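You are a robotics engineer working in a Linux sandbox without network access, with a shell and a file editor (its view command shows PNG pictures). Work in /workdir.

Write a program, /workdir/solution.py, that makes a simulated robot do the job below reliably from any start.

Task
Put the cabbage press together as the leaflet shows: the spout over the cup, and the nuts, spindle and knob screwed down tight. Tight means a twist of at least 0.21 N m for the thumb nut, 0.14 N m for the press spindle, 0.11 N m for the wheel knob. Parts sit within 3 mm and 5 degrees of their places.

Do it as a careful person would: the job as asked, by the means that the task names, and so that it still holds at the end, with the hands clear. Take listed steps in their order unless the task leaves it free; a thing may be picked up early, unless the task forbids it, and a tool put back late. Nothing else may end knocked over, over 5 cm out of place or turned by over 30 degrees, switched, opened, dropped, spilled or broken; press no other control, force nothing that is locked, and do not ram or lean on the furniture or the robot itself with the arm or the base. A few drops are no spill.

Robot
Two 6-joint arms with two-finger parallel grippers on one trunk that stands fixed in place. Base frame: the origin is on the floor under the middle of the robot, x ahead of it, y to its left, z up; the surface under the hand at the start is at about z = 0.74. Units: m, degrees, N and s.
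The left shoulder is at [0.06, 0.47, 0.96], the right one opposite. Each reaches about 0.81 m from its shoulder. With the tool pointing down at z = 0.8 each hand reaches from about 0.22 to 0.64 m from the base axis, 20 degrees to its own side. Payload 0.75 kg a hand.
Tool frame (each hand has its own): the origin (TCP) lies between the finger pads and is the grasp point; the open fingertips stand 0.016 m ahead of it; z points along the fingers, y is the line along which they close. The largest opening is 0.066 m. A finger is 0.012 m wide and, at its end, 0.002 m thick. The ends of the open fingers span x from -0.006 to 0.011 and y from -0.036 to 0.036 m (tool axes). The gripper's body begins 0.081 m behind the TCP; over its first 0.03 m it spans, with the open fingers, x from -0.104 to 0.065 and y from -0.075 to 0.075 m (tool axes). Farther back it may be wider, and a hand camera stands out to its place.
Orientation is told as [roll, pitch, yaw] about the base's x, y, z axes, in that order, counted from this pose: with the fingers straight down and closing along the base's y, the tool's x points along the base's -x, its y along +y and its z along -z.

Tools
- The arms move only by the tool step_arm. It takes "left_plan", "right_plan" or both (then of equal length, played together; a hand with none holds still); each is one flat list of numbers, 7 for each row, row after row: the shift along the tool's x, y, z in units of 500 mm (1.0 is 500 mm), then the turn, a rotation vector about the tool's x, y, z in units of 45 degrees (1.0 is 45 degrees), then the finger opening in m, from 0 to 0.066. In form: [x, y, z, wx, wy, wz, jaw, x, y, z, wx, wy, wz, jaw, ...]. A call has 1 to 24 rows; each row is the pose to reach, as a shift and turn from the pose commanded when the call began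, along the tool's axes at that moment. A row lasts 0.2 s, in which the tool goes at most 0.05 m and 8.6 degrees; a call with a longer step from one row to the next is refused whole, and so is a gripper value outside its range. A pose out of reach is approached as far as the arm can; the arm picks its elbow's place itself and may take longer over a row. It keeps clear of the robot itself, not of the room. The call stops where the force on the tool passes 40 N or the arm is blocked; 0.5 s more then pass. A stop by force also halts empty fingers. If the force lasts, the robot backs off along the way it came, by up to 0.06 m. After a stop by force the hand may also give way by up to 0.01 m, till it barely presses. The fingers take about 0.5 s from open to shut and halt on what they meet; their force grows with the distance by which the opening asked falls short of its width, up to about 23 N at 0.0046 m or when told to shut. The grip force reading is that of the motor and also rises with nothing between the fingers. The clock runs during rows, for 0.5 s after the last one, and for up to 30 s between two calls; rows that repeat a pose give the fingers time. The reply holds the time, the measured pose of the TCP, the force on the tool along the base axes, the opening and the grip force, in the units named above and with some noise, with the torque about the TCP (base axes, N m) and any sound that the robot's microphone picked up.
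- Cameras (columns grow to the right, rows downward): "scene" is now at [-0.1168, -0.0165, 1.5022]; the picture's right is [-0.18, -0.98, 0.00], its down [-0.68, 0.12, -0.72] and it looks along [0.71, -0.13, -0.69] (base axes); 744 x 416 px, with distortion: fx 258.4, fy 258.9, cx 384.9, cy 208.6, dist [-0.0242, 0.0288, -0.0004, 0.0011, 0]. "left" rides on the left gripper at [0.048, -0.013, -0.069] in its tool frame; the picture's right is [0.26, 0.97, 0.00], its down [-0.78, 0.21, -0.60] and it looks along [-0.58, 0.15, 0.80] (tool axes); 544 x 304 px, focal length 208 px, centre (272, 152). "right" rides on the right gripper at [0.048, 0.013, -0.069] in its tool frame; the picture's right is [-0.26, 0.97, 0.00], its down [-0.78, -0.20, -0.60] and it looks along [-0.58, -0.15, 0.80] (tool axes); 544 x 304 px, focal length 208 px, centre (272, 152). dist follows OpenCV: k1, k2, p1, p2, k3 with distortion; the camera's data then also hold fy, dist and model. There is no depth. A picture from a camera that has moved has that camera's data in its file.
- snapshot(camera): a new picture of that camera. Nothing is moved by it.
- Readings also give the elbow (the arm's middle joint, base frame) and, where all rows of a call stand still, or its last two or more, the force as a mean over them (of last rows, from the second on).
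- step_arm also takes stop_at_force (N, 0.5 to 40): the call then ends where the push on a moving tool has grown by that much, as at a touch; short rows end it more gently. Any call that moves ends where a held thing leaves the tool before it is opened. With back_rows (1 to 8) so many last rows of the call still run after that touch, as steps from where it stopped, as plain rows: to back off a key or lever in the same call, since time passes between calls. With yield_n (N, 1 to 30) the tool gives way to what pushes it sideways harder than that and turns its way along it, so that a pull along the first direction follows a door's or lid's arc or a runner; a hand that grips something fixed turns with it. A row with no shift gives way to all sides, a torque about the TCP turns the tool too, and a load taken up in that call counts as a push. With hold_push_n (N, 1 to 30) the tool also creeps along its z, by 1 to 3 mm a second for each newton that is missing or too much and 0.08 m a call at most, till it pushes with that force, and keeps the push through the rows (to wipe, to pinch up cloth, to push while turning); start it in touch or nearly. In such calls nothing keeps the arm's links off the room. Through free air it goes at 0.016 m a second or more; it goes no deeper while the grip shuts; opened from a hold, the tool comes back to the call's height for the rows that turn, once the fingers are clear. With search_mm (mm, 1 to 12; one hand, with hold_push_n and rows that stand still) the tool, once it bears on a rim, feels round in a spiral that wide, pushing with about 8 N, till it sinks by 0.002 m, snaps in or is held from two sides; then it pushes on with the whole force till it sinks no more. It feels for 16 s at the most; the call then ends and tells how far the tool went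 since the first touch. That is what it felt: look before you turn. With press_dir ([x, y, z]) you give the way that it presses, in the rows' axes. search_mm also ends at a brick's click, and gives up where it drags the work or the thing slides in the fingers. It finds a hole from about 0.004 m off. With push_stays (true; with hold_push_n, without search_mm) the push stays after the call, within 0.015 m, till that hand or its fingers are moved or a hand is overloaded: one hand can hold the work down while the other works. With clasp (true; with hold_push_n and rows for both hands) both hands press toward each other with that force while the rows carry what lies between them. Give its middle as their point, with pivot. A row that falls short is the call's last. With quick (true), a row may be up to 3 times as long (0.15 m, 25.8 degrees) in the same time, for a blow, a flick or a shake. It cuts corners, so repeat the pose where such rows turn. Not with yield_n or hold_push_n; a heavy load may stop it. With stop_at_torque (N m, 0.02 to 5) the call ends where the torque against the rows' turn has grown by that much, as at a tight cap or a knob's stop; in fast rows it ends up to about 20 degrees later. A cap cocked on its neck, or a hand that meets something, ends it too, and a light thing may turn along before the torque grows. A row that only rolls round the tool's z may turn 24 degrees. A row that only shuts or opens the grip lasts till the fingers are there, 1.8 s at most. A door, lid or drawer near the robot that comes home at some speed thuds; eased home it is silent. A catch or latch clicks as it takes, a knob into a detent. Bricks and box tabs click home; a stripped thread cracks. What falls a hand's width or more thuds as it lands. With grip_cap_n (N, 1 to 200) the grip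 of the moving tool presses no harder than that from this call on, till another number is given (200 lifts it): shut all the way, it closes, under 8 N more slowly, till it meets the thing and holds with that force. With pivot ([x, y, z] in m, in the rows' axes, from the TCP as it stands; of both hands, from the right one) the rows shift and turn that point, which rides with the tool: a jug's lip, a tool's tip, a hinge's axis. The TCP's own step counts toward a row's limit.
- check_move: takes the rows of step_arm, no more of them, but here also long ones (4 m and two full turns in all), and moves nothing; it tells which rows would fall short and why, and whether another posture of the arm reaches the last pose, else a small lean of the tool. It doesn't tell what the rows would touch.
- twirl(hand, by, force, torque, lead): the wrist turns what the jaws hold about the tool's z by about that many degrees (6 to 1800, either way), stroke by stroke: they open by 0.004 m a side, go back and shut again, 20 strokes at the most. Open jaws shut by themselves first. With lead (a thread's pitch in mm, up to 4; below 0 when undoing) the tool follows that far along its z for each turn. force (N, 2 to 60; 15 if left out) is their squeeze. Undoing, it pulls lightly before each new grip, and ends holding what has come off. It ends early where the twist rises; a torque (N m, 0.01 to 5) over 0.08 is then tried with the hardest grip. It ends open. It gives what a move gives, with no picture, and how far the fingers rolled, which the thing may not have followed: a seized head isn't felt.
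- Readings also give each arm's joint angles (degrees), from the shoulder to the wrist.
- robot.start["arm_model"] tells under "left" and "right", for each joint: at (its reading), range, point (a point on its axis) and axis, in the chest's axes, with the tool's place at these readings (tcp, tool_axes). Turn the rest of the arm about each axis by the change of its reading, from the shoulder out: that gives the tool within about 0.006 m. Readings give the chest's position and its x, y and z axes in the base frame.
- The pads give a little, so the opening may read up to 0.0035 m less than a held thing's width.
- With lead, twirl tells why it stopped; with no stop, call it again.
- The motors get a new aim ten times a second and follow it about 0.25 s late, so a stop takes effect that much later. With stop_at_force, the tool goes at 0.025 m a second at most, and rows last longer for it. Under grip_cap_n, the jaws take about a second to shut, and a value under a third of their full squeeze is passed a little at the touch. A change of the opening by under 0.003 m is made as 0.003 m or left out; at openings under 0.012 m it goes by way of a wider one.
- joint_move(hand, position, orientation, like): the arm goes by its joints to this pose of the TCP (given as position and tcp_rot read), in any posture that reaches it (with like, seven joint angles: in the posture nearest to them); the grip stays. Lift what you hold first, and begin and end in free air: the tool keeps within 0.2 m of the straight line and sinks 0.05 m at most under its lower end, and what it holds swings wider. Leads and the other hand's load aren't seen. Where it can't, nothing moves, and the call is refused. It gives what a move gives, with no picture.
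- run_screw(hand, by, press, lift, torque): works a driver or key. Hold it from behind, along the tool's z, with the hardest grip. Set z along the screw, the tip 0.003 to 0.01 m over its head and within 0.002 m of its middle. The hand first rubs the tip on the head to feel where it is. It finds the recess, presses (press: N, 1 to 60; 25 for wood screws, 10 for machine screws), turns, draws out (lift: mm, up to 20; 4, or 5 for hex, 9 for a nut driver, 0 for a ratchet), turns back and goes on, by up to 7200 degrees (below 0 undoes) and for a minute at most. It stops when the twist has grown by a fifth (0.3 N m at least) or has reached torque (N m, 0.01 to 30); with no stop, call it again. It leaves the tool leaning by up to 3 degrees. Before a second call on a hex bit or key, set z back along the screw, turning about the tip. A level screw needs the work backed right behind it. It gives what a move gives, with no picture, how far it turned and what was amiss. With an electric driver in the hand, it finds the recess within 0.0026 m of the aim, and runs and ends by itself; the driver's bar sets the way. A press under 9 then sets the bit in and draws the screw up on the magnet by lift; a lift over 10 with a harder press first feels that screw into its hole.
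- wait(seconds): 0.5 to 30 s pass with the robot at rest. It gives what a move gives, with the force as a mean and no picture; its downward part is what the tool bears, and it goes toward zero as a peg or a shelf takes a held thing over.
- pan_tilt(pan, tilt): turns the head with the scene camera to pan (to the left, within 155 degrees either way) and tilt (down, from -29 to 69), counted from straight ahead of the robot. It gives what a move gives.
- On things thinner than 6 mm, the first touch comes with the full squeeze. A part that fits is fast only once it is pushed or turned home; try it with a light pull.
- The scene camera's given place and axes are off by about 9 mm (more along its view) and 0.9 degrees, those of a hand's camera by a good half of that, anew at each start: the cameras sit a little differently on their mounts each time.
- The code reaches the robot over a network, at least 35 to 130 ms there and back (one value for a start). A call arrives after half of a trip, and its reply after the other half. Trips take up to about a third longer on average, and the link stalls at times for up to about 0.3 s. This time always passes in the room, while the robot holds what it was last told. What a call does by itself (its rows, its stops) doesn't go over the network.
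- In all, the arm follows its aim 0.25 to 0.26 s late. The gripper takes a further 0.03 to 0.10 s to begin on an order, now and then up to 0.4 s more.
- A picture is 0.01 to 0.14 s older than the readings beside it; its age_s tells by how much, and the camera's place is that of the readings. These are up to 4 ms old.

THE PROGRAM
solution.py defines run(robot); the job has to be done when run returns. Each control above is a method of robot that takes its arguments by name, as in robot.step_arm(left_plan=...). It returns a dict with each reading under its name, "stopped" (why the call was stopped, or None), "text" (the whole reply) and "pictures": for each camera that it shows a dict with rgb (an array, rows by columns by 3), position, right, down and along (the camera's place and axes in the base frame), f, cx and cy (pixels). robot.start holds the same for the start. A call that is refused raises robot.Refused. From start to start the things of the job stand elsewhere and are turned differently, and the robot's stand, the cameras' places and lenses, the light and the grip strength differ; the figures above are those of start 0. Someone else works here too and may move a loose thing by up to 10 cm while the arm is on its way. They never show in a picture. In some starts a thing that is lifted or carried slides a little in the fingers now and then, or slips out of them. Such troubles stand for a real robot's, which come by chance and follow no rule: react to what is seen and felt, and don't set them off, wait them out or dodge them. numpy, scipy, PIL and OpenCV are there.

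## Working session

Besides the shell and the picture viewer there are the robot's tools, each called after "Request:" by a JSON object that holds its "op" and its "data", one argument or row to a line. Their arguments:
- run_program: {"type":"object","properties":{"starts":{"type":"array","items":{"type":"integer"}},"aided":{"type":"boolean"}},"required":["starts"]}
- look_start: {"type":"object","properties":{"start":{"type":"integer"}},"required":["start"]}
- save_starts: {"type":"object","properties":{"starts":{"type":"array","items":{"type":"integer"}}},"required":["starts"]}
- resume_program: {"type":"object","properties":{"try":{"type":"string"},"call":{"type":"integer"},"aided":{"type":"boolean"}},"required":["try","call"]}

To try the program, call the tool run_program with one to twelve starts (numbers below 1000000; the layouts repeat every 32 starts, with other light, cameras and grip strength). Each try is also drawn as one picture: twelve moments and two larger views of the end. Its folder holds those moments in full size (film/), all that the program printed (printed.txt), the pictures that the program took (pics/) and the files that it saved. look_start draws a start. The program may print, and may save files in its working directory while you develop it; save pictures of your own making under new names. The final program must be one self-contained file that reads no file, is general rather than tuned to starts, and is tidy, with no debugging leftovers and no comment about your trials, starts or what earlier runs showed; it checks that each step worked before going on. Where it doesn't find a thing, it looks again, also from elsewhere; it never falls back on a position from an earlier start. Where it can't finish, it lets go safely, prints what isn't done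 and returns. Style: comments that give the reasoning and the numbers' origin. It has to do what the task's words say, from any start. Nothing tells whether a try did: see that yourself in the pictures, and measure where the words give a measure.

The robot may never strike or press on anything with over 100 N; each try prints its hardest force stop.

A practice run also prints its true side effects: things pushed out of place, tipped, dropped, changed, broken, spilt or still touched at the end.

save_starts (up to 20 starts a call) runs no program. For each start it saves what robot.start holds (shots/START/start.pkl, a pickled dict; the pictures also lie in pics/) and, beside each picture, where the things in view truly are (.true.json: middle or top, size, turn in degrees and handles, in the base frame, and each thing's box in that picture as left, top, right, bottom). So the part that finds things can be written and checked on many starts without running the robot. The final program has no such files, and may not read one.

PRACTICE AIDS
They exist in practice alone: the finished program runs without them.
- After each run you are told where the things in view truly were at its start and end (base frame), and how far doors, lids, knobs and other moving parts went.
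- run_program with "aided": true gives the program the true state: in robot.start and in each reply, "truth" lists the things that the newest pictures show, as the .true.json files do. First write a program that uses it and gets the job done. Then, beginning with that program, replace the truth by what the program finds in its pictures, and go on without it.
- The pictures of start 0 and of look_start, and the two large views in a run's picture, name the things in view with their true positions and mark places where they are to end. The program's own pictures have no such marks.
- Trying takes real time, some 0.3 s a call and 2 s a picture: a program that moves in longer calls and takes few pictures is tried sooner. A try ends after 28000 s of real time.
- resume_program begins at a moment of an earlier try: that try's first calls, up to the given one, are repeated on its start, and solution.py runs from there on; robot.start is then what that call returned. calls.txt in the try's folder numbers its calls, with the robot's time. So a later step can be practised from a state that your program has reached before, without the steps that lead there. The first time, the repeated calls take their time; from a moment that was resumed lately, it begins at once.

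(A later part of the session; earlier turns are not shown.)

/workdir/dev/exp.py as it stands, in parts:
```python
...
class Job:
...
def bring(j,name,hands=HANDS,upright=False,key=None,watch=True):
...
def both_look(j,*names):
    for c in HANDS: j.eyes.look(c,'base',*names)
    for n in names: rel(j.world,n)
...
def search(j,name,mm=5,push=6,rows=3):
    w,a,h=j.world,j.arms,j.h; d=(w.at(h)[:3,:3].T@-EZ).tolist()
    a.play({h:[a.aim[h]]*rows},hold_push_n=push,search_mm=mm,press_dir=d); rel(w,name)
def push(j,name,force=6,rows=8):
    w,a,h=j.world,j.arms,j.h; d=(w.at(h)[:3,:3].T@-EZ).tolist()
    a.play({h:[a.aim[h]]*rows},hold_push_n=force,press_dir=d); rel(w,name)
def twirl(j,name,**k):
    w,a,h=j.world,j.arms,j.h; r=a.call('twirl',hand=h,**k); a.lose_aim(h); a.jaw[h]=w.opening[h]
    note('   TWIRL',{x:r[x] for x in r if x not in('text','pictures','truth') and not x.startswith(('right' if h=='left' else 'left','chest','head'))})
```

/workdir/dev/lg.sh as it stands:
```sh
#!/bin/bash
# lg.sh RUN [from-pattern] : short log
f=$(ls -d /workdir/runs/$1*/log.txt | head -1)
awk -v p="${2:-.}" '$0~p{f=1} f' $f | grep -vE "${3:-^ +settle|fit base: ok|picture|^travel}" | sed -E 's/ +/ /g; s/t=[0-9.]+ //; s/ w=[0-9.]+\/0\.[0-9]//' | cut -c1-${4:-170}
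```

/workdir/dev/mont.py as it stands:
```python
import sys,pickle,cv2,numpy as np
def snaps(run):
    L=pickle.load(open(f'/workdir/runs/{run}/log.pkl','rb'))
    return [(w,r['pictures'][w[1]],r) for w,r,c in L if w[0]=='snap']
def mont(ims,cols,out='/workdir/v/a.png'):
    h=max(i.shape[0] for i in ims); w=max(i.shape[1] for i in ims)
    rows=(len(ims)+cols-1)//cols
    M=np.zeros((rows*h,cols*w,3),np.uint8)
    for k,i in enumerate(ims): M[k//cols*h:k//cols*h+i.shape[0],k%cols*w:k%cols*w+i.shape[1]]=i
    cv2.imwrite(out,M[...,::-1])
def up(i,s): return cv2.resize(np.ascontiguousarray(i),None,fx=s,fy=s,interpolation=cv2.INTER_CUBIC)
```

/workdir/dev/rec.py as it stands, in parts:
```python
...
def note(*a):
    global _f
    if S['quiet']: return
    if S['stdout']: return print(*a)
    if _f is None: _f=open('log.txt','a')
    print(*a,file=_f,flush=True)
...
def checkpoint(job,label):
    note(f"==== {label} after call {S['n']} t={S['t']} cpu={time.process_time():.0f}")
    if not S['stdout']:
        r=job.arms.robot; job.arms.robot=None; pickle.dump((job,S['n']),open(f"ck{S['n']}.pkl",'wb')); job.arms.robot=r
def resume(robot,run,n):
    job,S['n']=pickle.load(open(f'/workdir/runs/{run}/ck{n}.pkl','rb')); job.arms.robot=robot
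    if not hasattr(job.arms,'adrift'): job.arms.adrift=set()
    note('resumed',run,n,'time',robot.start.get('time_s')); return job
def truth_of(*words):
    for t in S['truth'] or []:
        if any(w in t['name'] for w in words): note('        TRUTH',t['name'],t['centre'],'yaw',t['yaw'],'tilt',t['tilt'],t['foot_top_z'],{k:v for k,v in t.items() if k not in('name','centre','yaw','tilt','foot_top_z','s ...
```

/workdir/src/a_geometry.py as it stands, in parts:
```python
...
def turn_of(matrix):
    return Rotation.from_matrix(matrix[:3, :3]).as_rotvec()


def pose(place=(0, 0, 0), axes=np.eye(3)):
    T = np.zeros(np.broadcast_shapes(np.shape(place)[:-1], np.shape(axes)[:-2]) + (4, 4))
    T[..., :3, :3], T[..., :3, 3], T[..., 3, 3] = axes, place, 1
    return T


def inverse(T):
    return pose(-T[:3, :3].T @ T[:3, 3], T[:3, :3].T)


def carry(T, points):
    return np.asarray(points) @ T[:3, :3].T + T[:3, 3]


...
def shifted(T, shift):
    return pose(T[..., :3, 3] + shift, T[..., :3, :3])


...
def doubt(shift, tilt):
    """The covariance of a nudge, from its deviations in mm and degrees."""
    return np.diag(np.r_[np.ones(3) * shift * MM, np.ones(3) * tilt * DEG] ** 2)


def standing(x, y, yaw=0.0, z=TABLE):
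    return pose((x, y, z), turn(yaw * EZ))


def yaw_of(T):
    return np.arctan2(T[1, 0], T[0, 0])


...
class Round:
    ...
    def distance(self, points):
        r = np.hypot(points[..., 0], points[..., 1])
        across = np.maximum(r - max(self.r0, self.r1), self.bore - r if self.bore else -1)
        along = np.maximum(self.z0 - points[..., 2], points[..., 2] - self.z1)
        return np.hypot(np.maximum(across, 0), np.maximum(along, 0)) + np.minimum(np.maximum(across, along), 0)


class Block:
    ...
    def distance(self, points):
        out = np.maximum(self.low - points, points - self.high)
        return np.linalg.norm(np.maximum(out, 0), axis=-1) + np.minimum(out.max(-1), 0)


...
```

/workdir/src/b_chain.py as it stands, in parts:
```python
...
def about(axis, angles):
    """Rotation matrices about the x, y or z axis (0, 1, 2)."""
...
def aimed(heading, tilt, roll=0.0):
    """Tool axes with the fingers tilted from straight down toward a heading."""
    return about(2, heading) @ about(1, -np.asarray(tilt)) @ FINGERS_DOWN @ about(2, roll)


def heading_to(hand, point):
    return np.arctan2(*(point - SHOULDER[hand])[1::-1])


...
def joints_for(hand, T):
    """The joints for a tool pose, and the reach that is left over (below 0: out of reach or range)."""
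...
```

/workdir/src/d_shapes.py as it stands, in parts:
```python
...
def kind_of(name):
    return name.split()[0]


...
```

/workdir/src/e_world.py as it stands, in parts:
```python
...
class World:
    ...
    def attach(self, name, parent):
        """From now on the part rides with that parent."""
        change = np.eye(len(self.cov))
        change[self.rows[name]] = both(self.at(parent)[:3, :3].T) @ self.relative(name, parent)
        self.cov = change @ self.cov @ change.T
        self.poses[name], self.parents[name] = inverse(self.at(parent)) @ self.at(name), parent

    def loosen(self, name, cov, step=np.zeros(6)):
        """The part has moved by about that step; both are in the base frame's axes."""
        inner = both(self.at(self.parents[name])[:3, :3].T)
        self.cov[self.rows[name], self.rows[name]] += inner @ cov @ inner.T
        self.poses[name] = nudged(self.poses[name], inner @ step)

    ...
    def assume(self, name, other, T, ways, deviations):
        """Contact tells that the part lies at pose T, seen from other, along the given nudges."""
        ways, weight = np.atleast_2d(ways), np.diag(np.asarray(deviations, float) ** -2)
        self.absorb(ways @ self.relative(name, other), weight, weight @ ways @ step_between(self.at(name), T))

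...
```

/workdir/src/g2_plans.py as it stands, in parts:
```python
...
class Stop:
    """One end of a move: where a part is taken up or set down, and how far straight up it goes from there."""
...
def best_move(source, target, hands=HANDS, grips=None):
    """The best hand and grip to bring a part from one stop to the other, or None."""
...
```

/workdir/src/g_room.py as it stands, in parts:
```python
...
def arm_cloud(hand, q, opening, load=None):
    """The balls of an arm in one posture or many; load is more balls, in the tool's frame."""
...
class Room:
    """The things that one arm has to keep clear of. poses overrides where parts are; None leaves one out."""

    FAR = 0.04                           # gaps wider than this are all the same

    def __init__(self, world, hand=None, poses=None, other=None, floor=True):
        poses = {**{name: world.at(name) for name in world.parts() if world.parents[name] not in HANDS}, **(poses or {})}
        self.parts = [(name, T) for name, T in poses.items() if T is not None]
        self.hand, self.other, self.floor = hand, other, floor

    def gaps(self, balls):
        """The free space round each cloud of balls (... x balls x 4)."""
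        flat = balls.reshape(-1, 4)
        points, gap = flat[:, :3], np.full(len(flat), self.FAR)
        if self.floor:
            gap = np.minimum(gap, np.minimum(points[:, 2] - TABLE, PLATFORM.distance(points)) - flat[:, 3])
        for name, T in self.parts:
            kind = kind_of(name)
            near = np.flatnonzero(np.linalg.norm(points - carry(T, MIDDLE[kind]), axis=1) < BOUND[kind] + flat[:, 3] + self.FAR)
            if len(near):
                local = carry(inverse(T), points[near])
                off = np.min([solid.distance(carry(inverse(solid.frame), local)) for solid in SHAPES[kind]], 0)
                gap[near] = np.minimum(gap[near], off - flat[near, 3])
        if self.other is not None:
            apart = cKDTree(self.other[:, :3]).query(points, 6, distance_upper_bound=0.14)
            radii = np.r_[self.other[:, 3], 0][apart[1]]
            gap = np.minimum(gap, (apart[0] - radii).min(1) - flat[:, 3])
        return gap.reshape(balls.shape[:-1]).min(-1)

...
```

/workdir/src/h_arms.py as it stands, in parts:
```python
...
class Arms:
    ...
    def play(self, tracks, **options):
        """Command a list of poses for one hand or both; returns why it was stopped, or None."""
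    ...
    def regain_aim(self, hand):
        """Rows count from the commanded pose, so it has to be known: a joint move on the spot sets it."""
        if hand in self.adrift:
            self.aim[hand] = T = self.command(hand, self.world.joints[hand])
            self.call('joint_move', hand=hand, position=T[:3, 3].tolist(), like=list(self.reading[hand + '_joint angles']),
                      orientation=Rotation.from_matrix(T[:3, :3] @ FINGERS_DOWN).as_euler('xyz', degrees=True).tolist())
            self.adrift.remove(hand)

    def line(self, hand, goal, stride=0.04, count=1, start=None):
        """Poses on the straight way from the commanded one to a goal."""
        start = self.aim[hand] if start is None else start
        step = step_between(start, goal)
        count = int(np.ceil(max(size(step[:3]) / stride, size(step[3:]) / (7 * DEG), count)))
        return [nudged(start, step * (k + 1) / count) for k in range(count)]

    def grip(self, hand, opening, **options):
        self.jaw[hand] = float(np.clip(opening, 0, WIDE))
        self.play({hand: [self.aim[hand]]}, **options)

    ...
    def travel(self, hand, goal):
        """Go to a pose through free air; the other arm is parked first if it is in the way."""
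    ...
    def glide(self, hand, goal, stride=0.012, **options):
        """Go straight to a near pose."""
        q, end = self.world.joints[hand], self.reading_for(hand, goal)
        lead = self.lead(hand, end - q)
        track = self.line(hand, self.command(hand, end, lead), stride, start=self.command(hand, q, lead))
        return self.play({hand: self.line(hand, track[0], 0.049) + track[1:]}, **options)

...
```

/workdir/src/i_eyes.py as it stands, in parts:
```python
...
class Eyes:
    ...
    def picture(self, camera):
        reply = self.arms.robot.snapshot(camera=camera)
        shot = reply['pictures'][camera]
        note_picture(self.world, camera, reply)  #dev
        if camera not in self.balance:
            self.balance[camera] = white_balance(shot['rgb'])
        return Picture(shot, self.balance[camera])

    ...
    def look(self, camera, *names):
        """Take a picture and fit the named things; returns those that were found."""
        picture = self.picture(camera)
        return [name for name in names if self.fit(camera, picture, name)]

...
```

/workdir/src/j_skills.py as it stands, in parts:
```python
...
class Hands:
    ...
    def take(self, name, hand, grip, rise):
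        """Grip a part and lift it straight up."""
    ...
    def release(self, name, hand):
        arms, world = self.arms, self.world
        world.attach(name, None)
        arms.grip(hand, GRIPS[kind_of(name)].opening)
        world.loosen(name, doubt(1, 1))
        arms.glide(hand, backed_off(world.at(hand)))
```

```bash
cd /workdir; python - <<'E'
p='src/g_room.py'; s=open(p).read()
s=s.replace("""np.minimum(points[:, 2] - TABLE, PLATFORM.distance(points))""","""np.minimum(points[:, 2] - TABLE, PLATFORM.distance(points) - self.GUARD)""")
s=s.replace("""    FAR = 0.04 ""","""    GUARD = 0.022                        # the robot refuses to come this near to its own body
    FAR = 0.04 """)
open(p,'w').write(s)
E
cat > solution.py <<'E'
import sys; sys.path.insert(0,'/workdir/dev')
from exp import *
def run(robot):
    j=resume(robot,'030_start7',292); w=j.world
    name=min(('nut 1','nut 2'),key=lambda n:w.at(n)[0,3])
    bring(j,name,upright=True,key='nut 1'); both_look(j,name); truth_of('nut'); checkpoint(j,'nut over')
    search(j,name,3,4); both_look(j,name); truth_of('nut'); checkpoint(j,'nut on')
    twirl(j,name,by=360,force=15,lead=1.25); both_look(j,name); truth_of('nut')
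E
```

```text
(no output)
```

Request:
{"op": "resume_program", "data": {
  "try": "030_start7",
  "call": 292,
  "aided": true
}}

```text
start 7: the program crashed; ended at 432 s after 0 calls; force stops 0; side effects: none; picture: runs/031_start7/film.png
truly, at the start (base frame, m): juice cup middle [0.356, 0.288, 0.753], turned 63.0 degrees; juice pan middle [0.335, 0.474, 0.755], turned -17.0 degrees; slatted press basket middle [0.497, 0.325, 0.771], turned 174.0 degrees; press plunger middle [0.276, -0.071, 0.772], turned -90.0 degrees; column sleeve middle [0.506, -0.073, 0.812], turned -83.0 degrees; column sleeve middle [0.513, -0.128, 0.812], turned -83.0 degrees; cross beam middle [0.367, -0.142, 0.748], turned -93.0 degrees; hand wheel middle [0.269, -0.186, 0.747], turned -107.0 degrees; thumb nut middle [0.559, 0.132, 0.747], turned 41.0 degrees; thumb nut middle [0.244, 0.024, 0.747], turned -93.0 degrees; press spindle middle [0.593, -0.195, 0.753], turned 23.0 degrees; wheel knob middle [0.266, 0.339, 0.751], turned 47.0 degrees; press base middle [0.419, 0.11, 0.823], turned -90.0 degrees; peg board middle [0.514, -0.133, 0.758], turned -83.0 degrees; press leaflet middle [0.706, 0.134, 0.873], turned -91.0 degrees; red dip pot middle [0.52, 0.57, 0.762], turned -90.0 degrees
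truly, at the end (base frame, m): juice cup middle [0.368, 0.11, 0.767], turned 45.0 degrees; juice pan middle [0.435, 0.11, 0.795], turned -90.0 degrees; slatted press basket middle [0.445, 0.11, 0.821], turned 91.0 degrees; press plunger middle [0.446, 0.108, 0.827], turned -60.0 degrees; column sleeve middle [0.445, 0.195, 0.814], turned -147.0 degrees; column sleeve middle [0.445, 0.025, 0.814], turned -45.0 degrees; cross beam middle [0.446, 0.11, 0.883], turned -90.0 degrees; hand wheel middle [0.269, -0.186, 0.747], turned -107.0 degrees; thumb nut middle [0.559, 0.132, 0.747], turned 41.0 degrees; thumb nut middle [0.244, 0.024, 0.747], turned -93.0 degrees; press spindle middle [0.593, -0.195, 0.753], turned 23.0 degrees; wheel knob middle [0.266, 0.339, 0.751], turned 47.0 degrees; press base middle [0.419, 0.11, 0.823], turned -90.0 degrees; press leaflet middle [0.706, 0.134, 0.873], turned -91.0 degrees; peg board middle [0.511, -0.132, 0.758], turned -82.0 degrees
Traceback (most recent call last):
  File "solution.py", line 6, in run
    bring(j,name,upright=True,key='nut 1'); both_look(j,name); truth_of('nut'); checkpoint(j,'nut over')
    ~~~~~^^^^^^^^^^^^^^^^^^^^^^^^^^^^^^^^^
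  File "/workdir/dev/exp.py", line 33, in bring
    m=best_move(Stop(w,name,w.at(name),.04),Stop(w,name,seats(w,name,key),entry+.025,upright),hands); h=m.hand
                                                                                                        ^^^^^^
AttributeError: 'NoneType' object has no attribute 'hand'
```

```bash
cd /workdir; bash dev/lg.sh 031 . 'fit base: ok|picture|fit sleeve|settle' 750
```

```text
resumed 030_start7 292 time 432.3
```

```bash
cd /workdir; cat > solution.py <<'E'
import sys; sys.path.insert(0,'/workdir/dev')
from exp import *
import re
def run(robot):
    j=Job(robot); a=j.arms; w=j.world; D=[]
    for h in HANDS:
        a.play({h:a.line(h,shifted(a.aim[h],max(1.06-a.aim[h][2,3],0)*EZ))}); a.play({h:a.line(h,PARK[h])}); a.regain_aim(h)
    h='left'
    for y in (0.03,0.3):
      for tilt in (0,25):
       for roll in (-135,-90,-45,0,45,90,135):
        o=[]
        for x in (.20,.23,.26,.29):
            p=np.array([x,y,.97]); hd=heading_to(h,p)
            R=aimed(hd,tilt*DEG,roll*DEG); Ts=[pose(p,R)]+[pose((x,y,z),R) for z in np.linspace(.87,.74,14)]
            rows=[[*Q[:3,3]/.5,*turn_of(Q)/(45*DEG),.04] for Q in (inverse(a.aim[h])@T for T in Ts)]
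            t=robot.check_move(left_plan=np.ravel(rows).tolist())['text']; m=re.search(r'\(row (\d+): ([^;]*); short by ([\d.]+)',t)
            if m and 'body' in m[2]:
                T=shifted(Ts[int(m[1])-1],float(m[3])*EZ); c=arm_cloud(h,joints_for(h,T)[0],.04); g=PLATFORM.distance(c[:,:3])-c[:,3]
                o.append(f'z{T[2,3]*1000:.0f} gap{g.min()*1000:.0f} at{(carry(inverse(T),c[g.argmin(),:3])*1000).round()}'); D.append((h,T,1))
            else:
                T=Ts[-1]; c=arm_cloud(h,joints_for(h,T)[0],.04); g=PLATFORM.distance(c[:,:3])-c[:,3]
                o.append(m[2][:12] if m else f'free gap{g.min()*1000:.0f}')
                if not m: D.append((h,T,0))
        note(y,tilt,roll,round(hd/DEG),' | '.join(o))
    pickle.dump(D,open('D.pkl','wb'))
E
```

```text
(no output)
```

Request:
{"op": "run_program", "data": {
  "starts": [7],
  "aided": true
}}

```text
start 7: the program ran to its end; ended at 26 s after 118 calls; force stops 0; side effects: none; picture: runs/032_start7/film.png
truly, at the start (base frame, m): juice cup middle [0.356, 0.288, 0.753], turned 63.0 degrees; juice pan middle [0.335, 0.474, 0.755], turned -17.0 degrees; slatted press basket middle [0.497, 0.325, 0.771], turned 174.0 degrees; press plunger middle [0.276, -0.071, 0.772], turned -90.0 degrees; column sleeve middle [0.506, -0.073, 0.812], turned -83.0 degrees; column sleeve middle [0.513, -0.128, 0.812], turned -83.0 degrees; cross beam middle [0.367, -0.142, 0.748], turned -93.0 degrees; hand wheel middle [0.269, -0.186, 0.747], turned -107.0 degrees; thumb nut middle [0.559, 0.132, 0.747], turned 41.0 degrees; thumb nut middle [0.244, 0.024, 0.747], turned -93.0 degrees; press spindle middle [0.593, -0.195, 0.753], turned 23.0 degrees; wheel knob middle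 [0.266, 0.339, 0.751], turned 47.0 degrees; press base middle [0.419, 0.11, 0.823], turned -90.0 degrees; peg board middle [0.514, -0.133, 0.758], turned -83.0 degrees; press leaflet middle [0.706, 0.134, 0.873], turned -91.0 degrees; red dip pot middle [0.52, 0.57, 0.762], turned -90.0 degrees
truly, at the end (base frame, m): juice cup middle [0.356, 0.288, 0.753], turned 63.0 degrees; juice pan middle [0.335, 0.474, 0.755], turned -17.0 degrees; slatted press basket middle [0.497, 0.325, 0.771], turned 174.0 degrees; press plunger middle [0.276, -0.071, 0.772], turned -90.0 degrees; column sleeve middle [0.506, -0.073, 0.812], turned -83.0 degrees; column sleeve middle [0.513, -0.128, 0.812], turned -83.0 degrees; cross beam middle [0.367, -0.142, 0.748], turned -93.0 degrees; hand wheel middle [0.269, -0.186, 0.747], turned -107.0 degrees; thumb nut middle [0.559, 0.132, 0.747], turned 41.0 degrees; thumb nut middle [0.244, 0.024, 0.747], turned -93.0 degrees; press spindle middle [0.593, -0.195, 0.753], turned 23.0 degrees; wheel knob middle [0.266, 0.339, 0.751], turned 47.0 degrees; purple pot lid middle [0.347, 0.655, 0.755], turned -90.0 degrees; red dip pot middle [0.52, 0.57, 0.762], turned -90.0 degrees; yellow dip pot middle [0.435, 0.655, 0.762], turned -90.0 degrees; press base middle [0.419, 0.11, 0.823], turned -90.0 degrees
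```

```bash
cd /workdir; grep -v '#' runs/032*/log.txt | sed -E 's/ +/ /g; s/\. / /g; s/\.\]/]/g'
```

```text
0.03 0 -135 -62 z854 gap4 at[ 9 21 14] | z815 gap14 at[ 11 32 -25] | free gap4 | free gap34
0.03 0 -90 -62 z839 gap6 at[ 9 24 2] | z758 gap-6 at[ 54 17 -87] | free gap13 | free gap44
0.03 0 -45 -62 z854 gap8 at[ 9 -21 14] | z766 gap2 at[ 54 -17 -87] | free gap13 | free gap43
0.03 0 0 -62 z854 gap4 at[ 9 -21 14] | z816 gap14 at[ 11 -32 -25] | free gap5 | free gap36
0.03 0 45 -62 z853 gap4 at[ -5 -21 14] | z814 gap15 at[ -8 -32 -25] | free gap4 | free gap34
0.03 0 90 -62 z829 gap7 at[ -5 -29 -14] | free gap-20 | free gap-20 | free gap11
0.03 0 135 -62 joint 6 at i | joint 6 at i | joint 6 at i | joint 6 at i
0.03 25 -135 -62 z864 gap11 at[ 4 21 15] | z830 gap13 at[ 11 32 -25] | z790 gap5 at[-13 63 -90] | free gap18
0.03 25 -90 -62 z852 gap7 at[ 9 24 2] | z815 gap11 at[ 25 36 -58] | free gap-1 | free gap27
0.03 25 -45 -62 z843 gap7 at[ 9 -23 7] | z788 gap-5 at[ 54 17 -87] | free gap-1 | free gap27
0.03 25 0 -62 z856 gap5 at[ 9 -21 15] | z827 gap12 at[ 11 -32 -25] | z778 gap3 at[ 13 -63 -90] | free gap19
0.03 25 45 -62 z865 gap12 at[ -5 -21 14] | z830 gap14 at[ -8 -32 -25] | z790 gap5 at[ 13 -63 -90] | free gap18
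0.03 25 90 -62 z847 gap9 at[ -5 -29 -14] | z812 gap13 at[-17 -36 -58] | z759 gap-14 at[-91 -11 -94] | z759 gap-6 at[-91 -11 -94]
0.03 25 135 -62 joint 6 at i | joint 6 at i | joint 6 at i | joint 6 at i
0.3 0 -135 -36 z854 gap4 at[ 9 21 14] | z812 gap15 at[ 5 32 -25] | free gap4 | free gap34
0.3 0 -90 -36 z854 gap5 at[ 9 21 14] | z801 gap11 at[ 17 34 -40] | free gap11 | free gap39
0.3 0 -45 -36 z807 gap3 at[ 11 -32 -25] | z766 gap2 at[ 54 -17 -87] | free gap14 | free gap43
0.3 0 0 -36 z854 gap4 at[ 9 -21 14] | z802 gap11 at[ 17 -34 -40] | free gap17 | free gap46
0.3 0 45 -36 z853 gap3 at[ -5 -21 14] | z812 gap15 at[ 5 -32 -25] | free gap4 | free gap34
0.3 0 90 -36 z853 gap7 at[ -5 -21 14] | z805 gap16 at[-12 -34 -40] | free gap-1 | free gap33
0.3 0 135 -36 joint 6 at i | joint 6 at i | free gap-20 | free gap5
0.3 25 -135 -36 z862 gap10 at[-4 22 11] | z838 gap14 at[ -8 32 -25] | z797 gap4 at[-13 63 -90] | free gap7
0.3 25 -90 -36 z866 gap12 at[ 9 21 15] | z835 gap13 at[ 11 32 -25] | z801 gap4 at[ 13 63 -90] | free gap14
0.3 25 -45 -36 z825 gap2 at[ 17 34 -40] | z787 gap-6 at[ 54 17 -87] | z780 gap-10 at[ 54 17 -87] | free gap18
0.3 25 0 -36 z856 gap7 at[ 9 -21 15] | z824 gap11 at[ 17 -34 -40] | z784 gap-6 at[ 54 -17 -87] | free gap20
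0.3 25 45 -36 z865 gap11 at[ 9 -21 14] | z838 gap13 at[ 11 -32 -25] | z798 gap5 at[ 13 -63 -90] | free gap7
0.3 25 90 -36 z859 gap10 at[ -4 -23 7] | z835 gap15 at[ -8 -32 -25] | z802 gap5 at[-13 -63 -90] | z750 gap2 at[-91 -11 -94]
0.3 25 135 -36 joint 6 at i | joint 6 at i | z786 gap-13 at[-91 -11 -94] | z786 gap-13 at[-91 -11 -94]
```

```bash
cd /workdir; sed -i 's/GUARD = 0.022 /GUARD = 0.014 /' src/g_room.py; cat >> dev/exp.py <<'E'
def relay(j,name,x,y,hands=HANDS):
    w,a,e=j.world,j.arms,j.eyes
    m=best_move(Stop(w,name,w.at(name),.04),Stop(w,name,[standing(x,y,t*DEG) for t in range(0,360,15)],.04),hands); h=j.h=m.hand
    note('RELAY',name,h,m.cost,'tilt',np.arccos(-m.grip[2,2])/DEG); j.hands.take(name,h,m.grip,.04)
    g=lambda z: shifted(m.goal,z*EZ)@inverse(w.poses[name])
    a.travel(h,g(.04)); e.look(h,name); a.glide(h,g(.004)); push(j,name,2,2); j.hands.release(name,h); w.loosen(name,doubt(2,2)); 
    w.assume(name,None,standing(*w.at(name)[:2,3],yaw_of(w.at(name))),np.eye(6)[2:5],[.2*MM,.1*DEG,.1*DEG]); e.look(h,name); truth_of(kind_of(name))
E
cat > solution.py <<'E'
import sys; sys.path.insert(0,'/workdir/dev')
from exp import *
def run(robot):
    j=resume(robot,'030_start7',292); w=j.world
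    name='nut 2'; relay(j,name,.36,.32); checkpoint(j,'relayed')
    bring(j,name,upright=True,key='nut 1'); both_look(j,name); truth_of('nut'); checkpoint(j,'nut over')
    search(j,name,3,4); both_look(j,name); truth_of('nut'); checkpoint(j,'nut on')
    twirl(j,name,by=360,force=15,lead=1.25); both_look(j,name); truth_of('nut')
E
```

```text
(no output)
```

Request:
{"op": "resume_program", "data": {
  "try": "030_start7",
  "call": 292,
  "aided": true
}}

```text
start 7: the program ran to its end; ended at 551 s after 48 calls; force stops 0; side effects: none; picture: runs/033_start7/film.png
truly, at the start (base frame, m): juice cup middle [0.356, 0.288, 0.753], turned 63.0 degrees; juice pan middle [0.335, 0.474, 0.755], turned -17.0 degrees; slatted press basket middle [0.497, 0.325, 0.771], turned 174.0 degrees; press plunger middle [0.276, -0.071, 0.772], turned -90.0 degrees; column sleeve middle [0.506, -0.073, 0.812], turned -83.0 degrees; column sleeve middle [0.513, -0.128, 0.812], turned -83.0 degrees; cross beam middle [0.367, -0.142, 0.748], turned -93.0 degrees; hand wheel middle [0.269, -0.186, 0.747], turned -107.0 degrees; thumb nut middle [0.559, 0.132, 0.747], turned 41.0 degrees; thumb nut middle [0.244, 0.024, 0.747], turned -93.0 degrees; press spindle middle [0.593, -0.195, 0.753], turned 23.0 degrees; wheel knob middle [0.266, 0.339, 0.751], turned 47.0 degrees; press base middle [0.419, 0.11, 0.823], turned -90.0 degrees; peg board middle [0.514, -0.133, 0.758], turned -83.0 degrees; press leaflet middle [0.706, 0.134, 0.873], turned -91.0 degrees; red dip pot middle [0.52, 0.57, 0.762], turned -90.0 degrees
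truly, at the end (base frame, m): juice cup middle [0.368, 0.11, 0.767], turned 45.0 degrees; juice pan middle [0.435, 0.11, 0.795], turned -90.0 degrees; slatted press basket middle [0.445, 0.11, 0.821], turned 91.0 degrees; press plunger middle [0.446, 0.108, 0.827], turned -60.0 degrees; column sleeve middle [0.445, 0.195, 0.814], turned -147.0 degrees; column sleeve middle [0.445, 0.025, 0.814], turned -45.0 degrees; cross beam middle [0.446, 0.11, 0.883], turned -90.0 degrees; hand wheel middle [0.269, -0.186, 0.747], turned -107.0 degrees; thumb nut middle [0.559, 0.132, 0.747], turned 41.0 degrees; thumb nut middle [0.445, 0.195, 0.906], turned -136.0 degrees; press spindle middle [0.593, -0.195, 0.753], turned 23.0 degrees; wheel knob middle [0.266, 0.339, 0.751], turned 47.0 degrees; press base middle [0.419, 0.11, 0.823], turned -90.0 degrees; press leaflet middle [0.706, 0.134, 0.873], turned -91.0 degrees; peg board middle [0.511, -0.132, 0.758], turned -82.0 degrees; red dip pot middle [0.52, 0.57, 0.762], turned -90.0 degrees
```

```bash
cd /workdir; bash dev/lg.sh 033 . 'fit base: ok|picture|fit sleeve|settle' 750
```

```text
resumed 030_start7 292 time 432.3
RELAY nut 2 left 0.12188156818472454 tilt 10.000000000000012
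 #293 joint_move L n=0 p=[452.1 159.2 938.5] F=[5.5, -3.5, 0.7] {'position': [0.443, 0.154, 0.938], 'like': [25.8, 19.8, 0.0, 98.9, 48.2, 52.0, 84.3], 'orientation': [-5.359, 41.382, 83.839]} 
travel right [ 0.29 -0.4 1.06] spare 20.0 rows 15
 #294 R n=14 p=[ 287.8 -400.2 1062.1] F=[5.9, 1.7, 3.9] 
travel left [0.252 0.019 0.799] spare 2.0 rows 23
 #295 L n=24 p=[317.7 52.3 901. ] F=[-7.4, 9.1, 0.2] 
 #296 L n=15 p=[252.9 20.7 800.1] F=[1.5, -0.8, 2.9] 
 fit nut 2: ok q=0.81 n=75 sur=2 step=[-0.1 1. -0.2 0. -0. 0. ]
 #298 L n=2 p=[250. 21.6 778.9] F=[1.0, -1.3, 3.0] 
 fit nut 2: ok q=0.70 n=88 sur=0 step=[ 0.1 0.1 -0.3 -0. -0. 0. ]
 #300 L n=2 p=[249.3 23.3 758.8] F=[-1.2, -0.2, 3.1] 
 fit nut 2: ok q=0.68 n=109 sur=3 step=[ 0.1 0.5 -0.3 -0.1 0.1 0. ]
 #302 L n=1 p=[249.3 23.4 757.6] F=[-1.2, 2.7, 4.0] w=27.2/32.9 
 #303 L n=4 p=[249.1 24.1 794.1] F=[0.9, -1.0, -5.2] w=27.2/32.6 
 fit nut 2: ok q=0.70 n=95 sur=1 step=[ 0.3 0.2 -0.3 1.1 0.8 0. ]
travel left [0.36 0.32 0.798] spare 3.3 rows 16
 #305 L n=15 p=[358.7 321.4 796. ] F=[0.1, -1.3, 2.4] w=27.0/33.2 
 fit nut 2: ok q=0.75 n=94 sur=2 step=[ 0.2 -0.2 -0.1 0.1 -0.1 -0. ]
 #307 L n=3 p=[357.1 322.1 761.3] F=[-2.6, 0.0, 7.1] w=27.0/33.5 
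 #308 L n=2 p=[357.2 322.1 761.3] F=[-1.7, -1.3, 6.5] w=27.0/33.4 {'hold_push_n': 2, 'press_dir': [-0.163, 0.006, 0.987]} 
 REL nut 2 [-90.1 211.7 2.7] yaw -75.4 lean [ 0.7 -0. ] sd [1.1 0.8 0.9 0.7 0.7 1.8]
 #309 L n=1 p=[357.3 321.8 761.2] F=[-0.2, 0.0, 2.6] 
 #310 L n=4 p=[359.3 320.7 797.7] F=[-0.7, 0.3, -5.7] 
 fit nut 2: ok q=0.92 n=79 sur=3 step=[ 0.4 -0.7 1. -0. -0.1 0. ]
 TRUTH thumb nut [0.356, 0.321, 0.747] yaw -69.0 tilt 0 [0.74, 0.755] 
==== relayed after call 311 cpu=2
MOVE nut 2 left 0.5431086660129623
 #312 joint_move L n=0 p=[359.6 320.7 796.9] F=[-0.7, 0.4, -0.6] {'position': [0.364, 0.32, 0.801], 'like': [28.2, 22.3, 0.0, 115.9, -4.3, 52.2, -2.8], 'orientation': [2.519, 9.297, -33.689]} 
travel left [0.358 0.321 0.799] spare 7.5 rows 3
 #313 L n=2 p=[357.1 321.6 798.4] F=[5.4, -3.9, -3.2] 
 fit nut 2: ok q=0.88 n=83 sur=3 step=[ 0.1 0.3 0.7 -0. -0. 0. ]
 #315 L n=2 p=[354.9 323.3 778.3] F=[1.8, 0.9, 3.6] 
 #316 L n=1 p=[358.4 320.9 778.8] F=[-4.9, 2.9, 3.1] 
 fit nut 2: ok q=0.81 n=98 sur=2 step=[-0.2 0.1 0.6 -0. -0.1 0. ]
 #318 L n=2 p=[355.4 323.1 758.6] F=[1.3, -0.8, 3.3] 
 #319 L n=1 p=[357.1 322.5 757.5] F=[0.1, -0.6, 3.2] 
 fit nut 2: ok q=0.83 n=116 sur=2 step=[-0.2 0.4 0.4 -0. -0.1 0. ]
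 #321 L n=1 p=[357.3 322.6 756.9] F=[2.0, 0.0, 5.7] w=27.0/32.4 
 #322 L n=4 p=[356.8 321.1 796.3] F=[-1.0, -0.2, -5.6] w=27.0/33.0 
 fit nut 2: ok q=0.82 n=100 sur=1 step=[ 0.1 0.8 -0. 0.8 0.2 -0. ]
 in hand [-0.2 -0.1 -2.3 -0.3 0.9 -0.5]
travel left [0.448 0.196 0.949] spare 4.0 rows 14
 #324 L n=18 p=[447.9 196.3 950.6] F=[-9.2, 6.5, -2.2] w=27.0/33.3 
travel right [0.38 0.137 0.984] spare 7.9 rows 21
 #325 R n=24 p=[369.8 35.3 999.7] F=[-3.7, -10.8, -2.2] 
 #326 R n=4 p=[380.7 135.1 986.7] F=[-7.0, -16.1, -1.5] 
 fit nut 2: ok q=0.70 n=99 sur=0 step=[-0. -0.1 -0. -0.2 -0.1 0. ]
 fit base: out of sight
 fit nut 2: ok q=0.73 n=44 sur=3 step=[-0.1 -0.6 -1.4 -0.4 0.2 -0. ]
 REL nut 2 [ 0.9 84.6 193.8] yaw -135.2 lean [-0.3 0.6] sd [0.6 0.6 0.5 0.5 0.6 3.1]
 in hand [-0.4 -0. -2.1 -0.4 0.4 -0.5]
 #329 L n=1 p=[447.5 195.7 939.4] F=[1.5, -0.2, 2.8] w=27.0/32.5 
 fit nut 2: ok q=0.71 n=99 sur=0 step=[-0. -0. 0. -0. -0.1 0. ]
 fit base: out of sight
 fit nut 2: ok q=0.72 n=42 sur=0 step=[-0.2 0.1 0. -0. 0. 0. ]
 REL nut 2 [ 0.2 85. 182.1] yaw -135.2 lean [-0.1 0.2] sd [0.5 0.5 0.4 0.4 0.5 3.1]
 in hand [-0.4 -0.1 -2.1 -0.4 0.4 -0.5]
 #332 L n=1 p=[447.9 196. 929. ] F=[0.8, 0.1, 1.6] w=27.0/32.6 
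 fit nut 2: ok q=0.70 n=99 sur=0 step=[-0. 0.1 0.1 0.1 -0. -0. ]
 fit base: out of sight
 fit nut 2: ok q=0.79 n=43 sur=0 step=[-0. 0. 0.1 -0.1 0. -0. ]
 REL nut 2 [ 0.6 85.3 171.8] yaw -135.1 lean [-0.2 -0.2] sd [0.5 0.5 0.4 0.4 0.5 3.1]
 TRUTH thumb nut [0.559, 0.132, 0.747] yaw 41.0 tilt 0 [0.74, 0.755] 
 TRUTH thumb nut [0.446, 0.195, 0.918] yaw -129.0 tilt 0 [0.911, 0.926] 
==== nut over after call 334 cpu=4
 #335 L n=3 p=[447.8 196.2 915.1] F=[2.1, -1.5, 7.1] w=27.0/33.2 {'hold_push_n': 4, 'search_mm': 3, 'press_dir': [0.001, -0.0, 1.0]} the left tool went since the first touch: [0.0002, 0.0, -0.0014]
 REL nut 2 [ 0. 85.7 157.8] yaw -134.3 lean [ 1. -0.7] sd [0.5 0.5 0.4 0.4 0.5 3.1]
 fit nut 2: ok q=0.61 n=99 sur=4 step=[-0.1 -0.2 0.2 0.4 0.1 -0.1]
 fit base: out of sight
 fit nut 2: ok q=0.75 n=42 sur=0 step=[ 0.1 0.1 0. 0. -0. -0. ]
 REL nut 2 [ -0.1 85.7 157.9] yaw -134.3 lean [ 1.1 -0.8] sd [0.4 0.4 0.4 0.3 0.4 3.1]
 TRUTH thumb nut [0.559, 0.132, 0.747] yaw 41.0 tilt 0 [0.74, 0.755] 
 TRUTH thumb nut [0.445, 0.195, 0.906] yaw -127.0 tilt 0 [0.898, 0.913] 
==== nut on after call 337 cpu=4
 #338 twirl L n=0 p=[450.5 197.8 936.8] F=[-5.6, 3.3, -2.9] {'by': 360, 'force': 15, 'lead': 1.25} STOP the force on the tool changed by as much as was asked; the commanded pose is now the measured one stopped: the force on the tool changed by as much as was asked; the commanded pose is now the measured one | fingers rolled: 13.0 | strokes: 2
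 TWIRL {'stopped': 'the force on the tool changed by as much as was asked; the commanded pose is now the measured one', 'time_s': 550.3, 'left_position': [0.4508, 0.1975, 0.9342], 'left_tcp_rot': [-2.1, 3.9, -139.2], 'left_ft_force': [-5.6, 3.3, -2.9], 'left_moment': [-0.07, 0.0, 0.08], 'left_gripper_width': 0.0654, 'left_gripper_force': 0.1, 'left_joint angles': [36.7, 26.7, 0.0, 76.3, -4.4, 78.2, -101.5], 'left_elbow': [0.211, 0.3581, 1.2009], 'fingers rolled': 13.0, 'strokes': 2}
 fit nut 2: NO q=0.17 n=116 sur=0 step=[ 0. 0. -0. -0. 0. -0.]
 fit nut 2: ok q=0.78 n=100 sur=38 step=[ -1.5 -1.2 -18.3 1.4 -1.4 -0. ]
 fit base: out of sight
 fit nut 2: NO q=0.26 n=56 sur=0 step=[-0.1 -0. -0.1 0. -0. 0. ]
 fit nut 2: ok q=0.81 n=57 sur=1 step=[-1.5 -0.8 -2.9 -0. 0.4 0.1]
 REL nut 2 [ -0.2 85.2 158.6] yaw 177.4 lean [-0.8 -2. ] sd [1.7 1.5 1. 0.9 1. 3.1]
 TRUTH thumb nut [0.559, 0.132, 0.747] yaw 41.0 tilt 0 [0.74, 0.755] 
 TRUTH thumb nut [0.445, 0.195, 0.906] yaw -136.0 tilt 0 [0.898, 0.913] 
```

```bash
cd /workdir; tail -7 runs/033_start7/calls.txt; ls runs/033_start7 runs/033_start7/film; python dev/show.py 033 336 337 339 340 -r
```

```text
334 487.0 s snapshot
335 505.1 s step_arm
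336 505.3 s snapshot
337 505.6 s snapshot
338 550.3 s twirl
339 550.4 s snapshot
340 550.9 s snapshot
runs/033_start7:
calls.txt
ck311.pkl
ck334.pkl
ck337.pkl
film
film.png
lag.pkl
log.txt
pics
printed.txt
solution.py
w

runs/033_start7/film:
00_432s.png
01_432s.png
02_456s.png
03_456s.png
04_456s.png
05_482s.png
06_482s.png
07_550s.png
08_550s.png
09_550s.png
10_551s.png
11_551s.png
```

View /workdir/v/a.png

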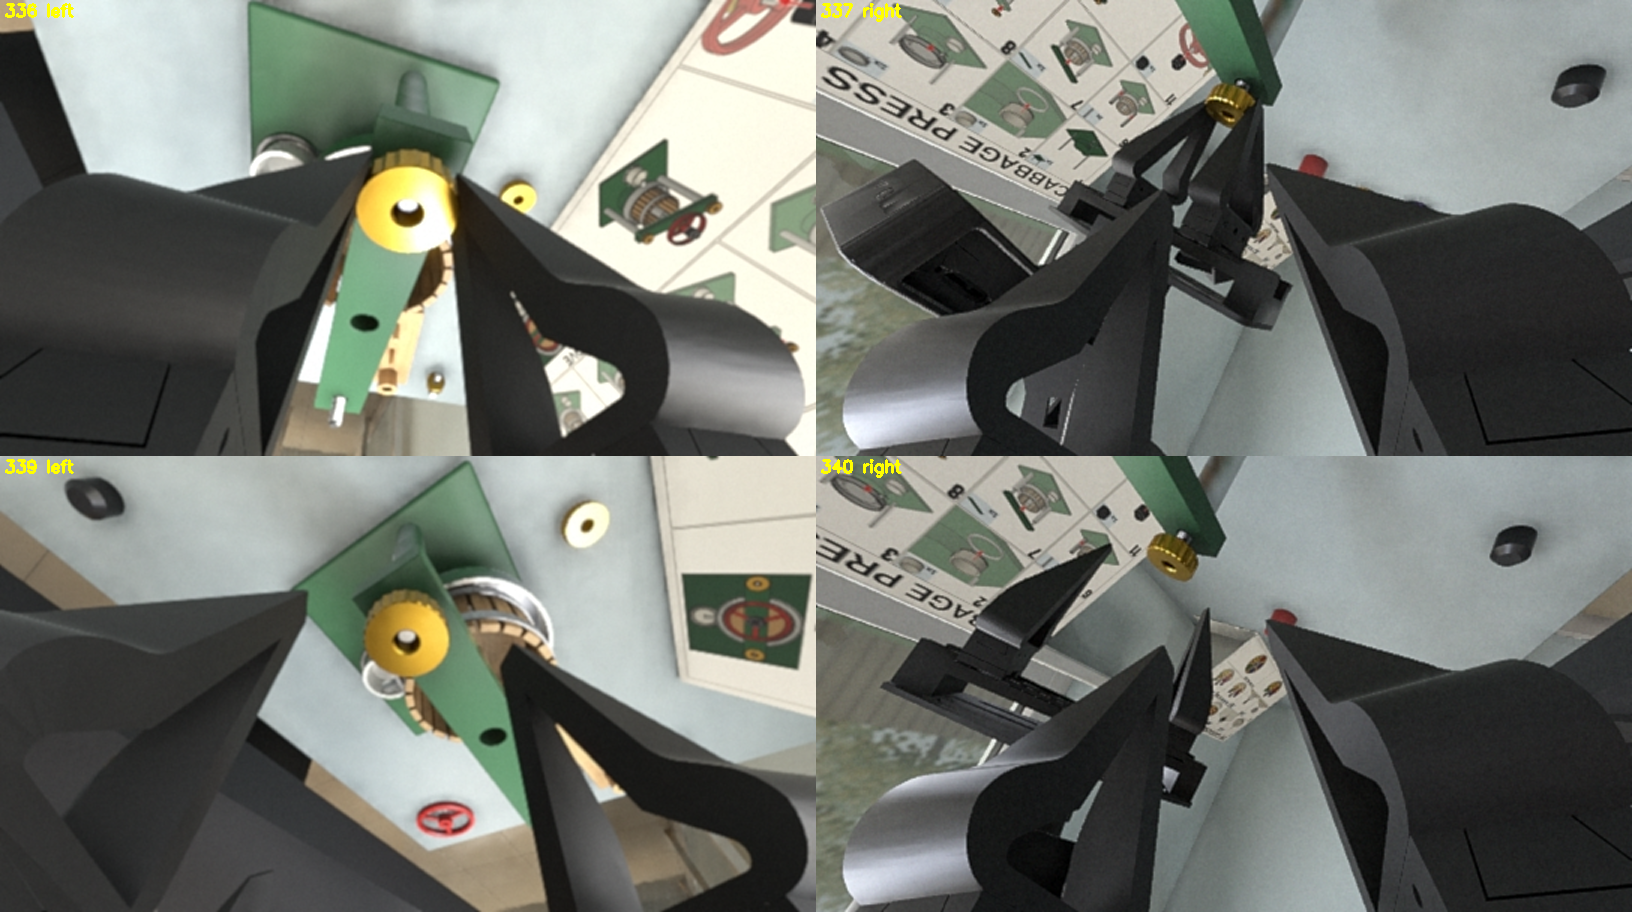

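```bash
cd /workdir; cat >> dev/exp.py <<'E'
def roll(j,by,step=23.5,**k):
    a,h=j.arms,j.h; n=int(np.ceil(abs(by)/step)); A=a.aim[h]; q0=j.world.joints[h][5]
    st=a.play({h:[A@pose(axes=about(2,by*DEG*(i+1)/n)) for i in range(n)]},**k); r=a.reading
    note('   ROLL',by,'went',round((j.world.joints[h][5]-q0)/DEG,1),'lag',round((joints_for(h,a.aim[h])[0][5]-j.world.joints[h][5])/DEG,1),'M',r[h+'_moment'],st or ''); return st
def q6(j): return j.world.joints[j.h][5]/DEG
def peek(j,word): j.eyes.picture(j.h); truth_of(word)
E
cat > solution.py <<'E'
import sys; sys.path.insert(0,'/workdir/dev')
from exp import *
def run(robot):
    j=resume(robot,'033_start7',337); w=j.world; a=j.arms; h=j.h; name='nut 2'; w.attach(name,None)
    for k in range(9):
        st=roll(j,160-q6(j),hold_push_n=3,stop_at_torque=.15); peek(j,'nut')
        if st: break
        a.grip(h,.038); roll(j,-160-q6(j)); a.grip(h,0)
    checkpoint(j,'snug')
E
```

```text
(no output)
```

Request:
{"op": "resume_program", "data": {
  "try": "033_start7",
  "call": 337,
  "aided": true
}}

```text
start 7: the program ran to its end; ended at 492 s after 2 calls; force stops 0; side effects: cp nut1 is still touched; picture: runs/034_start7/film.png
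truly, at the start (base frame, m): juice cup middle [0.356, 0.288, 0.753], turned 63.0 degrees; juice pan middle [0.335, 0.474, 0.755], turned -17.0 degrees; slatted press basket middle [0.497, 0.325, 0.771], turned 174.0 degrees; press plunger middle [0.276, -0.071, 0.772], turned -90.0 degrees; column sleeve middle [0.506, -0.073, 0.812], turned -83.0 degrees; column sleeve middle [0.513, -0.128, 0.812], turned -83.0 degrees; cross beam middle [0.367, -0.142, 0.748], turned -93.0 degrees; hand wheel middle [0.269, -0.186, 0.747], turned -107.0 degrees; thumb nut middle [0.559, 0.132, 0.747], turned 41.0 degrees; thumb nut middle [0.244, 0.024, 0.747], turned -93.0 degrees; press spindle middle [0.593, -0.195, 0.753], turned 23.0 degrees; wheel knob middle [0.266, 0.339, 0.751], turned 47.0 degrees; press base middle [0.419, 0.11, 0.823], turned -90.0 degrees; peg board middle [0.514, -0.133, 0.758], turned -83.0 degrees; press leaflet middle [0.706, 0.134, 0.873], turned -91.0 degrees; red dip pot middle [0.52, 0.57, 0.762], turned -90.0 degrees
truly, at the end (base frame, m): juice cup middle [0.368, 0.11, 0.767], turned 45.0 degrees; juice pan middle [0.435, 0.11, 0.795], turned -90.0 degrees; slatted press basket middle [0.445, 0.11, 0.821], turned 91.0 degrees; press plunger middle [0.446, 0.108, 0.827], turned -60.0 degrees; column sleeve middle [0.445, 0.195, 0.814], turned -147.0 degrees; column sleeve middle [0.445, 0.025, 0.814], turned -45.0 degrees; cross beam middle [0.446, 0.11, 0.883], turned -90.0 degrees; hand wheel middle [0.269, -0.186, 0.747], turned -107.0 degrees; thumb nut middle [0.559, 0.132, 0.747], turned 41.0 degrees; thumb nut middle [0.445, 0.195, 0.906], turned -159.0 degrees; press spindle middle [0.593, -0.195, 0.753], turned 23.0 degrees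; wheel knob middle [0.266, 0.339, 0.751], turned 47.0 degrees; press base middle [0.419, 0.11, 0.823], turned -90.0 degrees; press leaflet middle [0.706, 0.134, 0.873], turned -91.0 degrees; peg board middle [0.511, -0.132, 0.758], turned -82.0 degrees; red dip pot middle [0.52, 0.57, 0.762], turned -90.0 degrees
```

```bash
cd /workdir; grep -vE 'picture|0.559' runs/034*/log.txt | sed -E 's/ +/ /g' | cut -c1-300
```

```text
resumed 033_start7 337 time 490.6
 #338 t=491.9 L n=5 p=[448.8 197. 916.5] F=[-1.0, -0.9, -0.6] w=27.0/32.9 {'hold_push_n': 3, 'stop_at_torque': 0.15} STOP stopped in row 3 (left hand): the torque grew by the amount asked; the commanded pose is now the measured one stopped in row 3 (left hand): the torque grew by the amount asked; t
 ROLL 106.80539611281151 went 29.9 lag 0.0 M [0.02, -0.19, -0.19] stopped in row 3 (left hand): the torque grew by the amount asked; the commanded pose is now the measured one
 TRUTH thumb nut [0.445, 0.195, 0.906] yaw -159.0 tilt 0 [0.898, 0.913] 
==== snug after call 339 t=491.9 cpu=1
```

```bash
cd /workdir; cat > solution.py <<'E'
import sys; sys.path.insert(0,'/workdir/dev')
from exp import *
def run(robot):
    j=resume(robot,'033_start7',337); w=j.world; a=j.arms; h=j.h; name='nut 2'; w.attach(name,None)
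    for k in range(9):
        st=roll(j,160-q6(j),hold_push_n=2,grip_cap_n=10); peek(j,'nut')
        if st: break
        a.grip(h,.038); roll(j,-160-q6(j)); a.grip(h,0); checkpoint(j,'stroke')
E
```

```text
(no output)
```

Request:
{"op": "resume_program", "data": {
  "try": "033_start7",
  "call": 337,
  "aided": true
}}

```text
start 7: the program ran to its end; ended at 501 s after 7 calls; force stops 0; side effects: none; picture: runs/035_start7/film.png
truly, at the start (base frame, m): juice cup middle [0.356, 0.288, 0.753], turned 63.0 degrees; juice pan middle [0.335, 0.474, 0.755], turned -17.0 degrees; slatted press basket middle [0.497, 0.325, 0.771], turned 174.0 degrees; press plunger middle [0.276, -0.071, 0.772], turned -90.0 degrees; column sleeve middle [0.506, -0.073, 0.812], turned -83.0 degrees; column sleeve middle [0.513, -0.128, 0.812], turned -83.0 degrees; cross beam middle [0.367, -0.142, 0.748], turned -93.0 degrees; hand wheel middle [0.269, -0.186, 0.747], turned -107.0 degrees; thumb nut middle [0.559, 0.132, 0.747], turned 41.0 degrees; thumb nut middle [0.244, 0.024, 0.747], turned -93.0 degrees; press spindle middle [0.593, -0.195, 0.753], turned 23.0 degrees; wheel knob middle [0.266, 0.339, 0.751], turned 47.0 degrees; press base middle [0.419, 0.11, 0.823], turned -90.0 degrees; peg board middle [0.514, -0.133, 0.758], turned -83.0 degrees; press leaflet middle [0.706, 0.134, 0.873], turned -91.0 degrees; red dip pot middle [0.52, 0.57, 0.762], turned -90.0 degrees
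truly, at the end (base frame, m): juice cup middle [0.367, 0.11, 0.767], turned 46.0 degrees; juice pan middle [0.434, 0.112, 0.795], turned -89.0 degrees; slatted press basket middle [0.444, 0.111, 0.821], turned 92.0 degrees; press plunger middle [0.444, 0.11, 0.827], turned -59.0 degrees; column sleeve middle [0.443, 0.197, 0.814], turned -147.0 degrees; column sleeve middle [0.445, 0.028, 0.814], turned -44.0 degrees; cross beam middle [0.444, 0.112, 0.883], turned -89.0 degrees; hand wheel middle [0.269, -0.186, 0.747], turned -107.0 degrees; thumb nut middle [0.559, 0.132, 0.747], turned 41.0 degrees; thumb nut middle [0.442, 0.197, 0.905], turned 94.0 degrees; press spindle middle [0.593, -0.195, 0.753], turned 23.0 degrees; wheel knob middle [0.266, 0.339, 0.751], turned 47.0 degrees; press base middle [0.417, 0.112, 0.823], turned -89.0 degrees; press leaflet middle [0.706, 0.134, 0.873], turned -91.0 degrees; peg board middle [0.511, -0.132, 0.758], turned -82.0 degrees; red dip pot middle [0.52, 0.57, 0.762], turned -90.0 degrees
```

```bash
cd /workdir; grep -vE 'picture|0.559' runs/035*/log.txt | sed -E 's/ +/ /g' | cut -c1-300
```

```text
resumed 033_start7 337 time 490.6
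 #338 t=492.3 L n=5 p=[449.9 194. 916.4] F=[3.3, -4.9, 1.5] w=27.4/11.2 {'hold_push_n': 2, 'grip_cap_n': 10} 
 ROLL 106.80539611281151 went 106.1 lag 0.0 M [0.06, 0.12, 0.13] 
 TRUTH thumb nut [0.445, 0.195, 0.905] yaw 126.0 tilt 0 [0.898, 0.913] 
 #340 t=493.5 L n=1 p=[449.3 195.8 915.3] F=[2.5, -3.1, 2.1] w=38.4/0.0 
 #341 t=495.6 L n=14 p=[415.2 156.6 914.7] F=[3.8, -0.8, -0.4] w=38.4/0.1 STOP stopped in row 8 (right hand): the arm was blocked (hand on the other arm); the commanded pose is now the measured one the left wrist leant on something, up to 20 N | stops so far: 1 | stopped in row 8 (right hand): the a
 ROLL -319.9900159644869 went -131.7 lag 0.0 M [0.57, 0.6, -0.08] stopped in row 8 (right hand): the arm was blocked (hand on the other arm); the commanded pose is now the measured one
 #342 t=498.5 L n=1 p=[429.9 169. 915. ] F=[1.8, -4.2, 2.4] w=0.0/0.1 the left wrist leant on something, up to 4 N | stops so far: 1
==== stroke after call 342 t=498.5 cpu=1
 #343 t=500.4 L n=6 p=[433. 160.8 916.5] F=[-1.8, 0.5, 0.4] w=0.0/0.0 {'hold_push_n': 2, 'grip_cap_n': 10} STOP stopped in row 6 (left hand): the arm was blocked (hand on the other arm); the commanded pose is now the measured one stops so far: 2 | stopped in row 6 (left hand): the arm was blocked (h
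 ROLL 118.50247354038096 went 60.8 lag 0.0 M [-0.06, 0.01, 0.19] stopped in row 6 (left hand): the arm was blocked (hand on the other arm); the commanded pose is now the measured one
 TRUTH thumb nut [0.442, 0.197, 0.905] yaw 94.0 tilt 0 [0.898, 0.913] 
```

```bash
cd /workdir; cat > solution.py <<'E'
import sys; sys.path.insert(0,'/workdir/dev')
from exp import *
def run(robot):
    j=resume(robot,'033_start7',337); w=j.world; a=j.arms; h=j.h; name='nut 2'; w.attach(name,None)
    a.travel('right',PARK['right']); checkpoint(j,'parked')
    for k in range(3):
        twirl(j,name,by=900,force=15,lead=1.25,torque=0.3); peek(j,'nut'); checkpoint(j,'tw')
E
```

```text
(no output)
```

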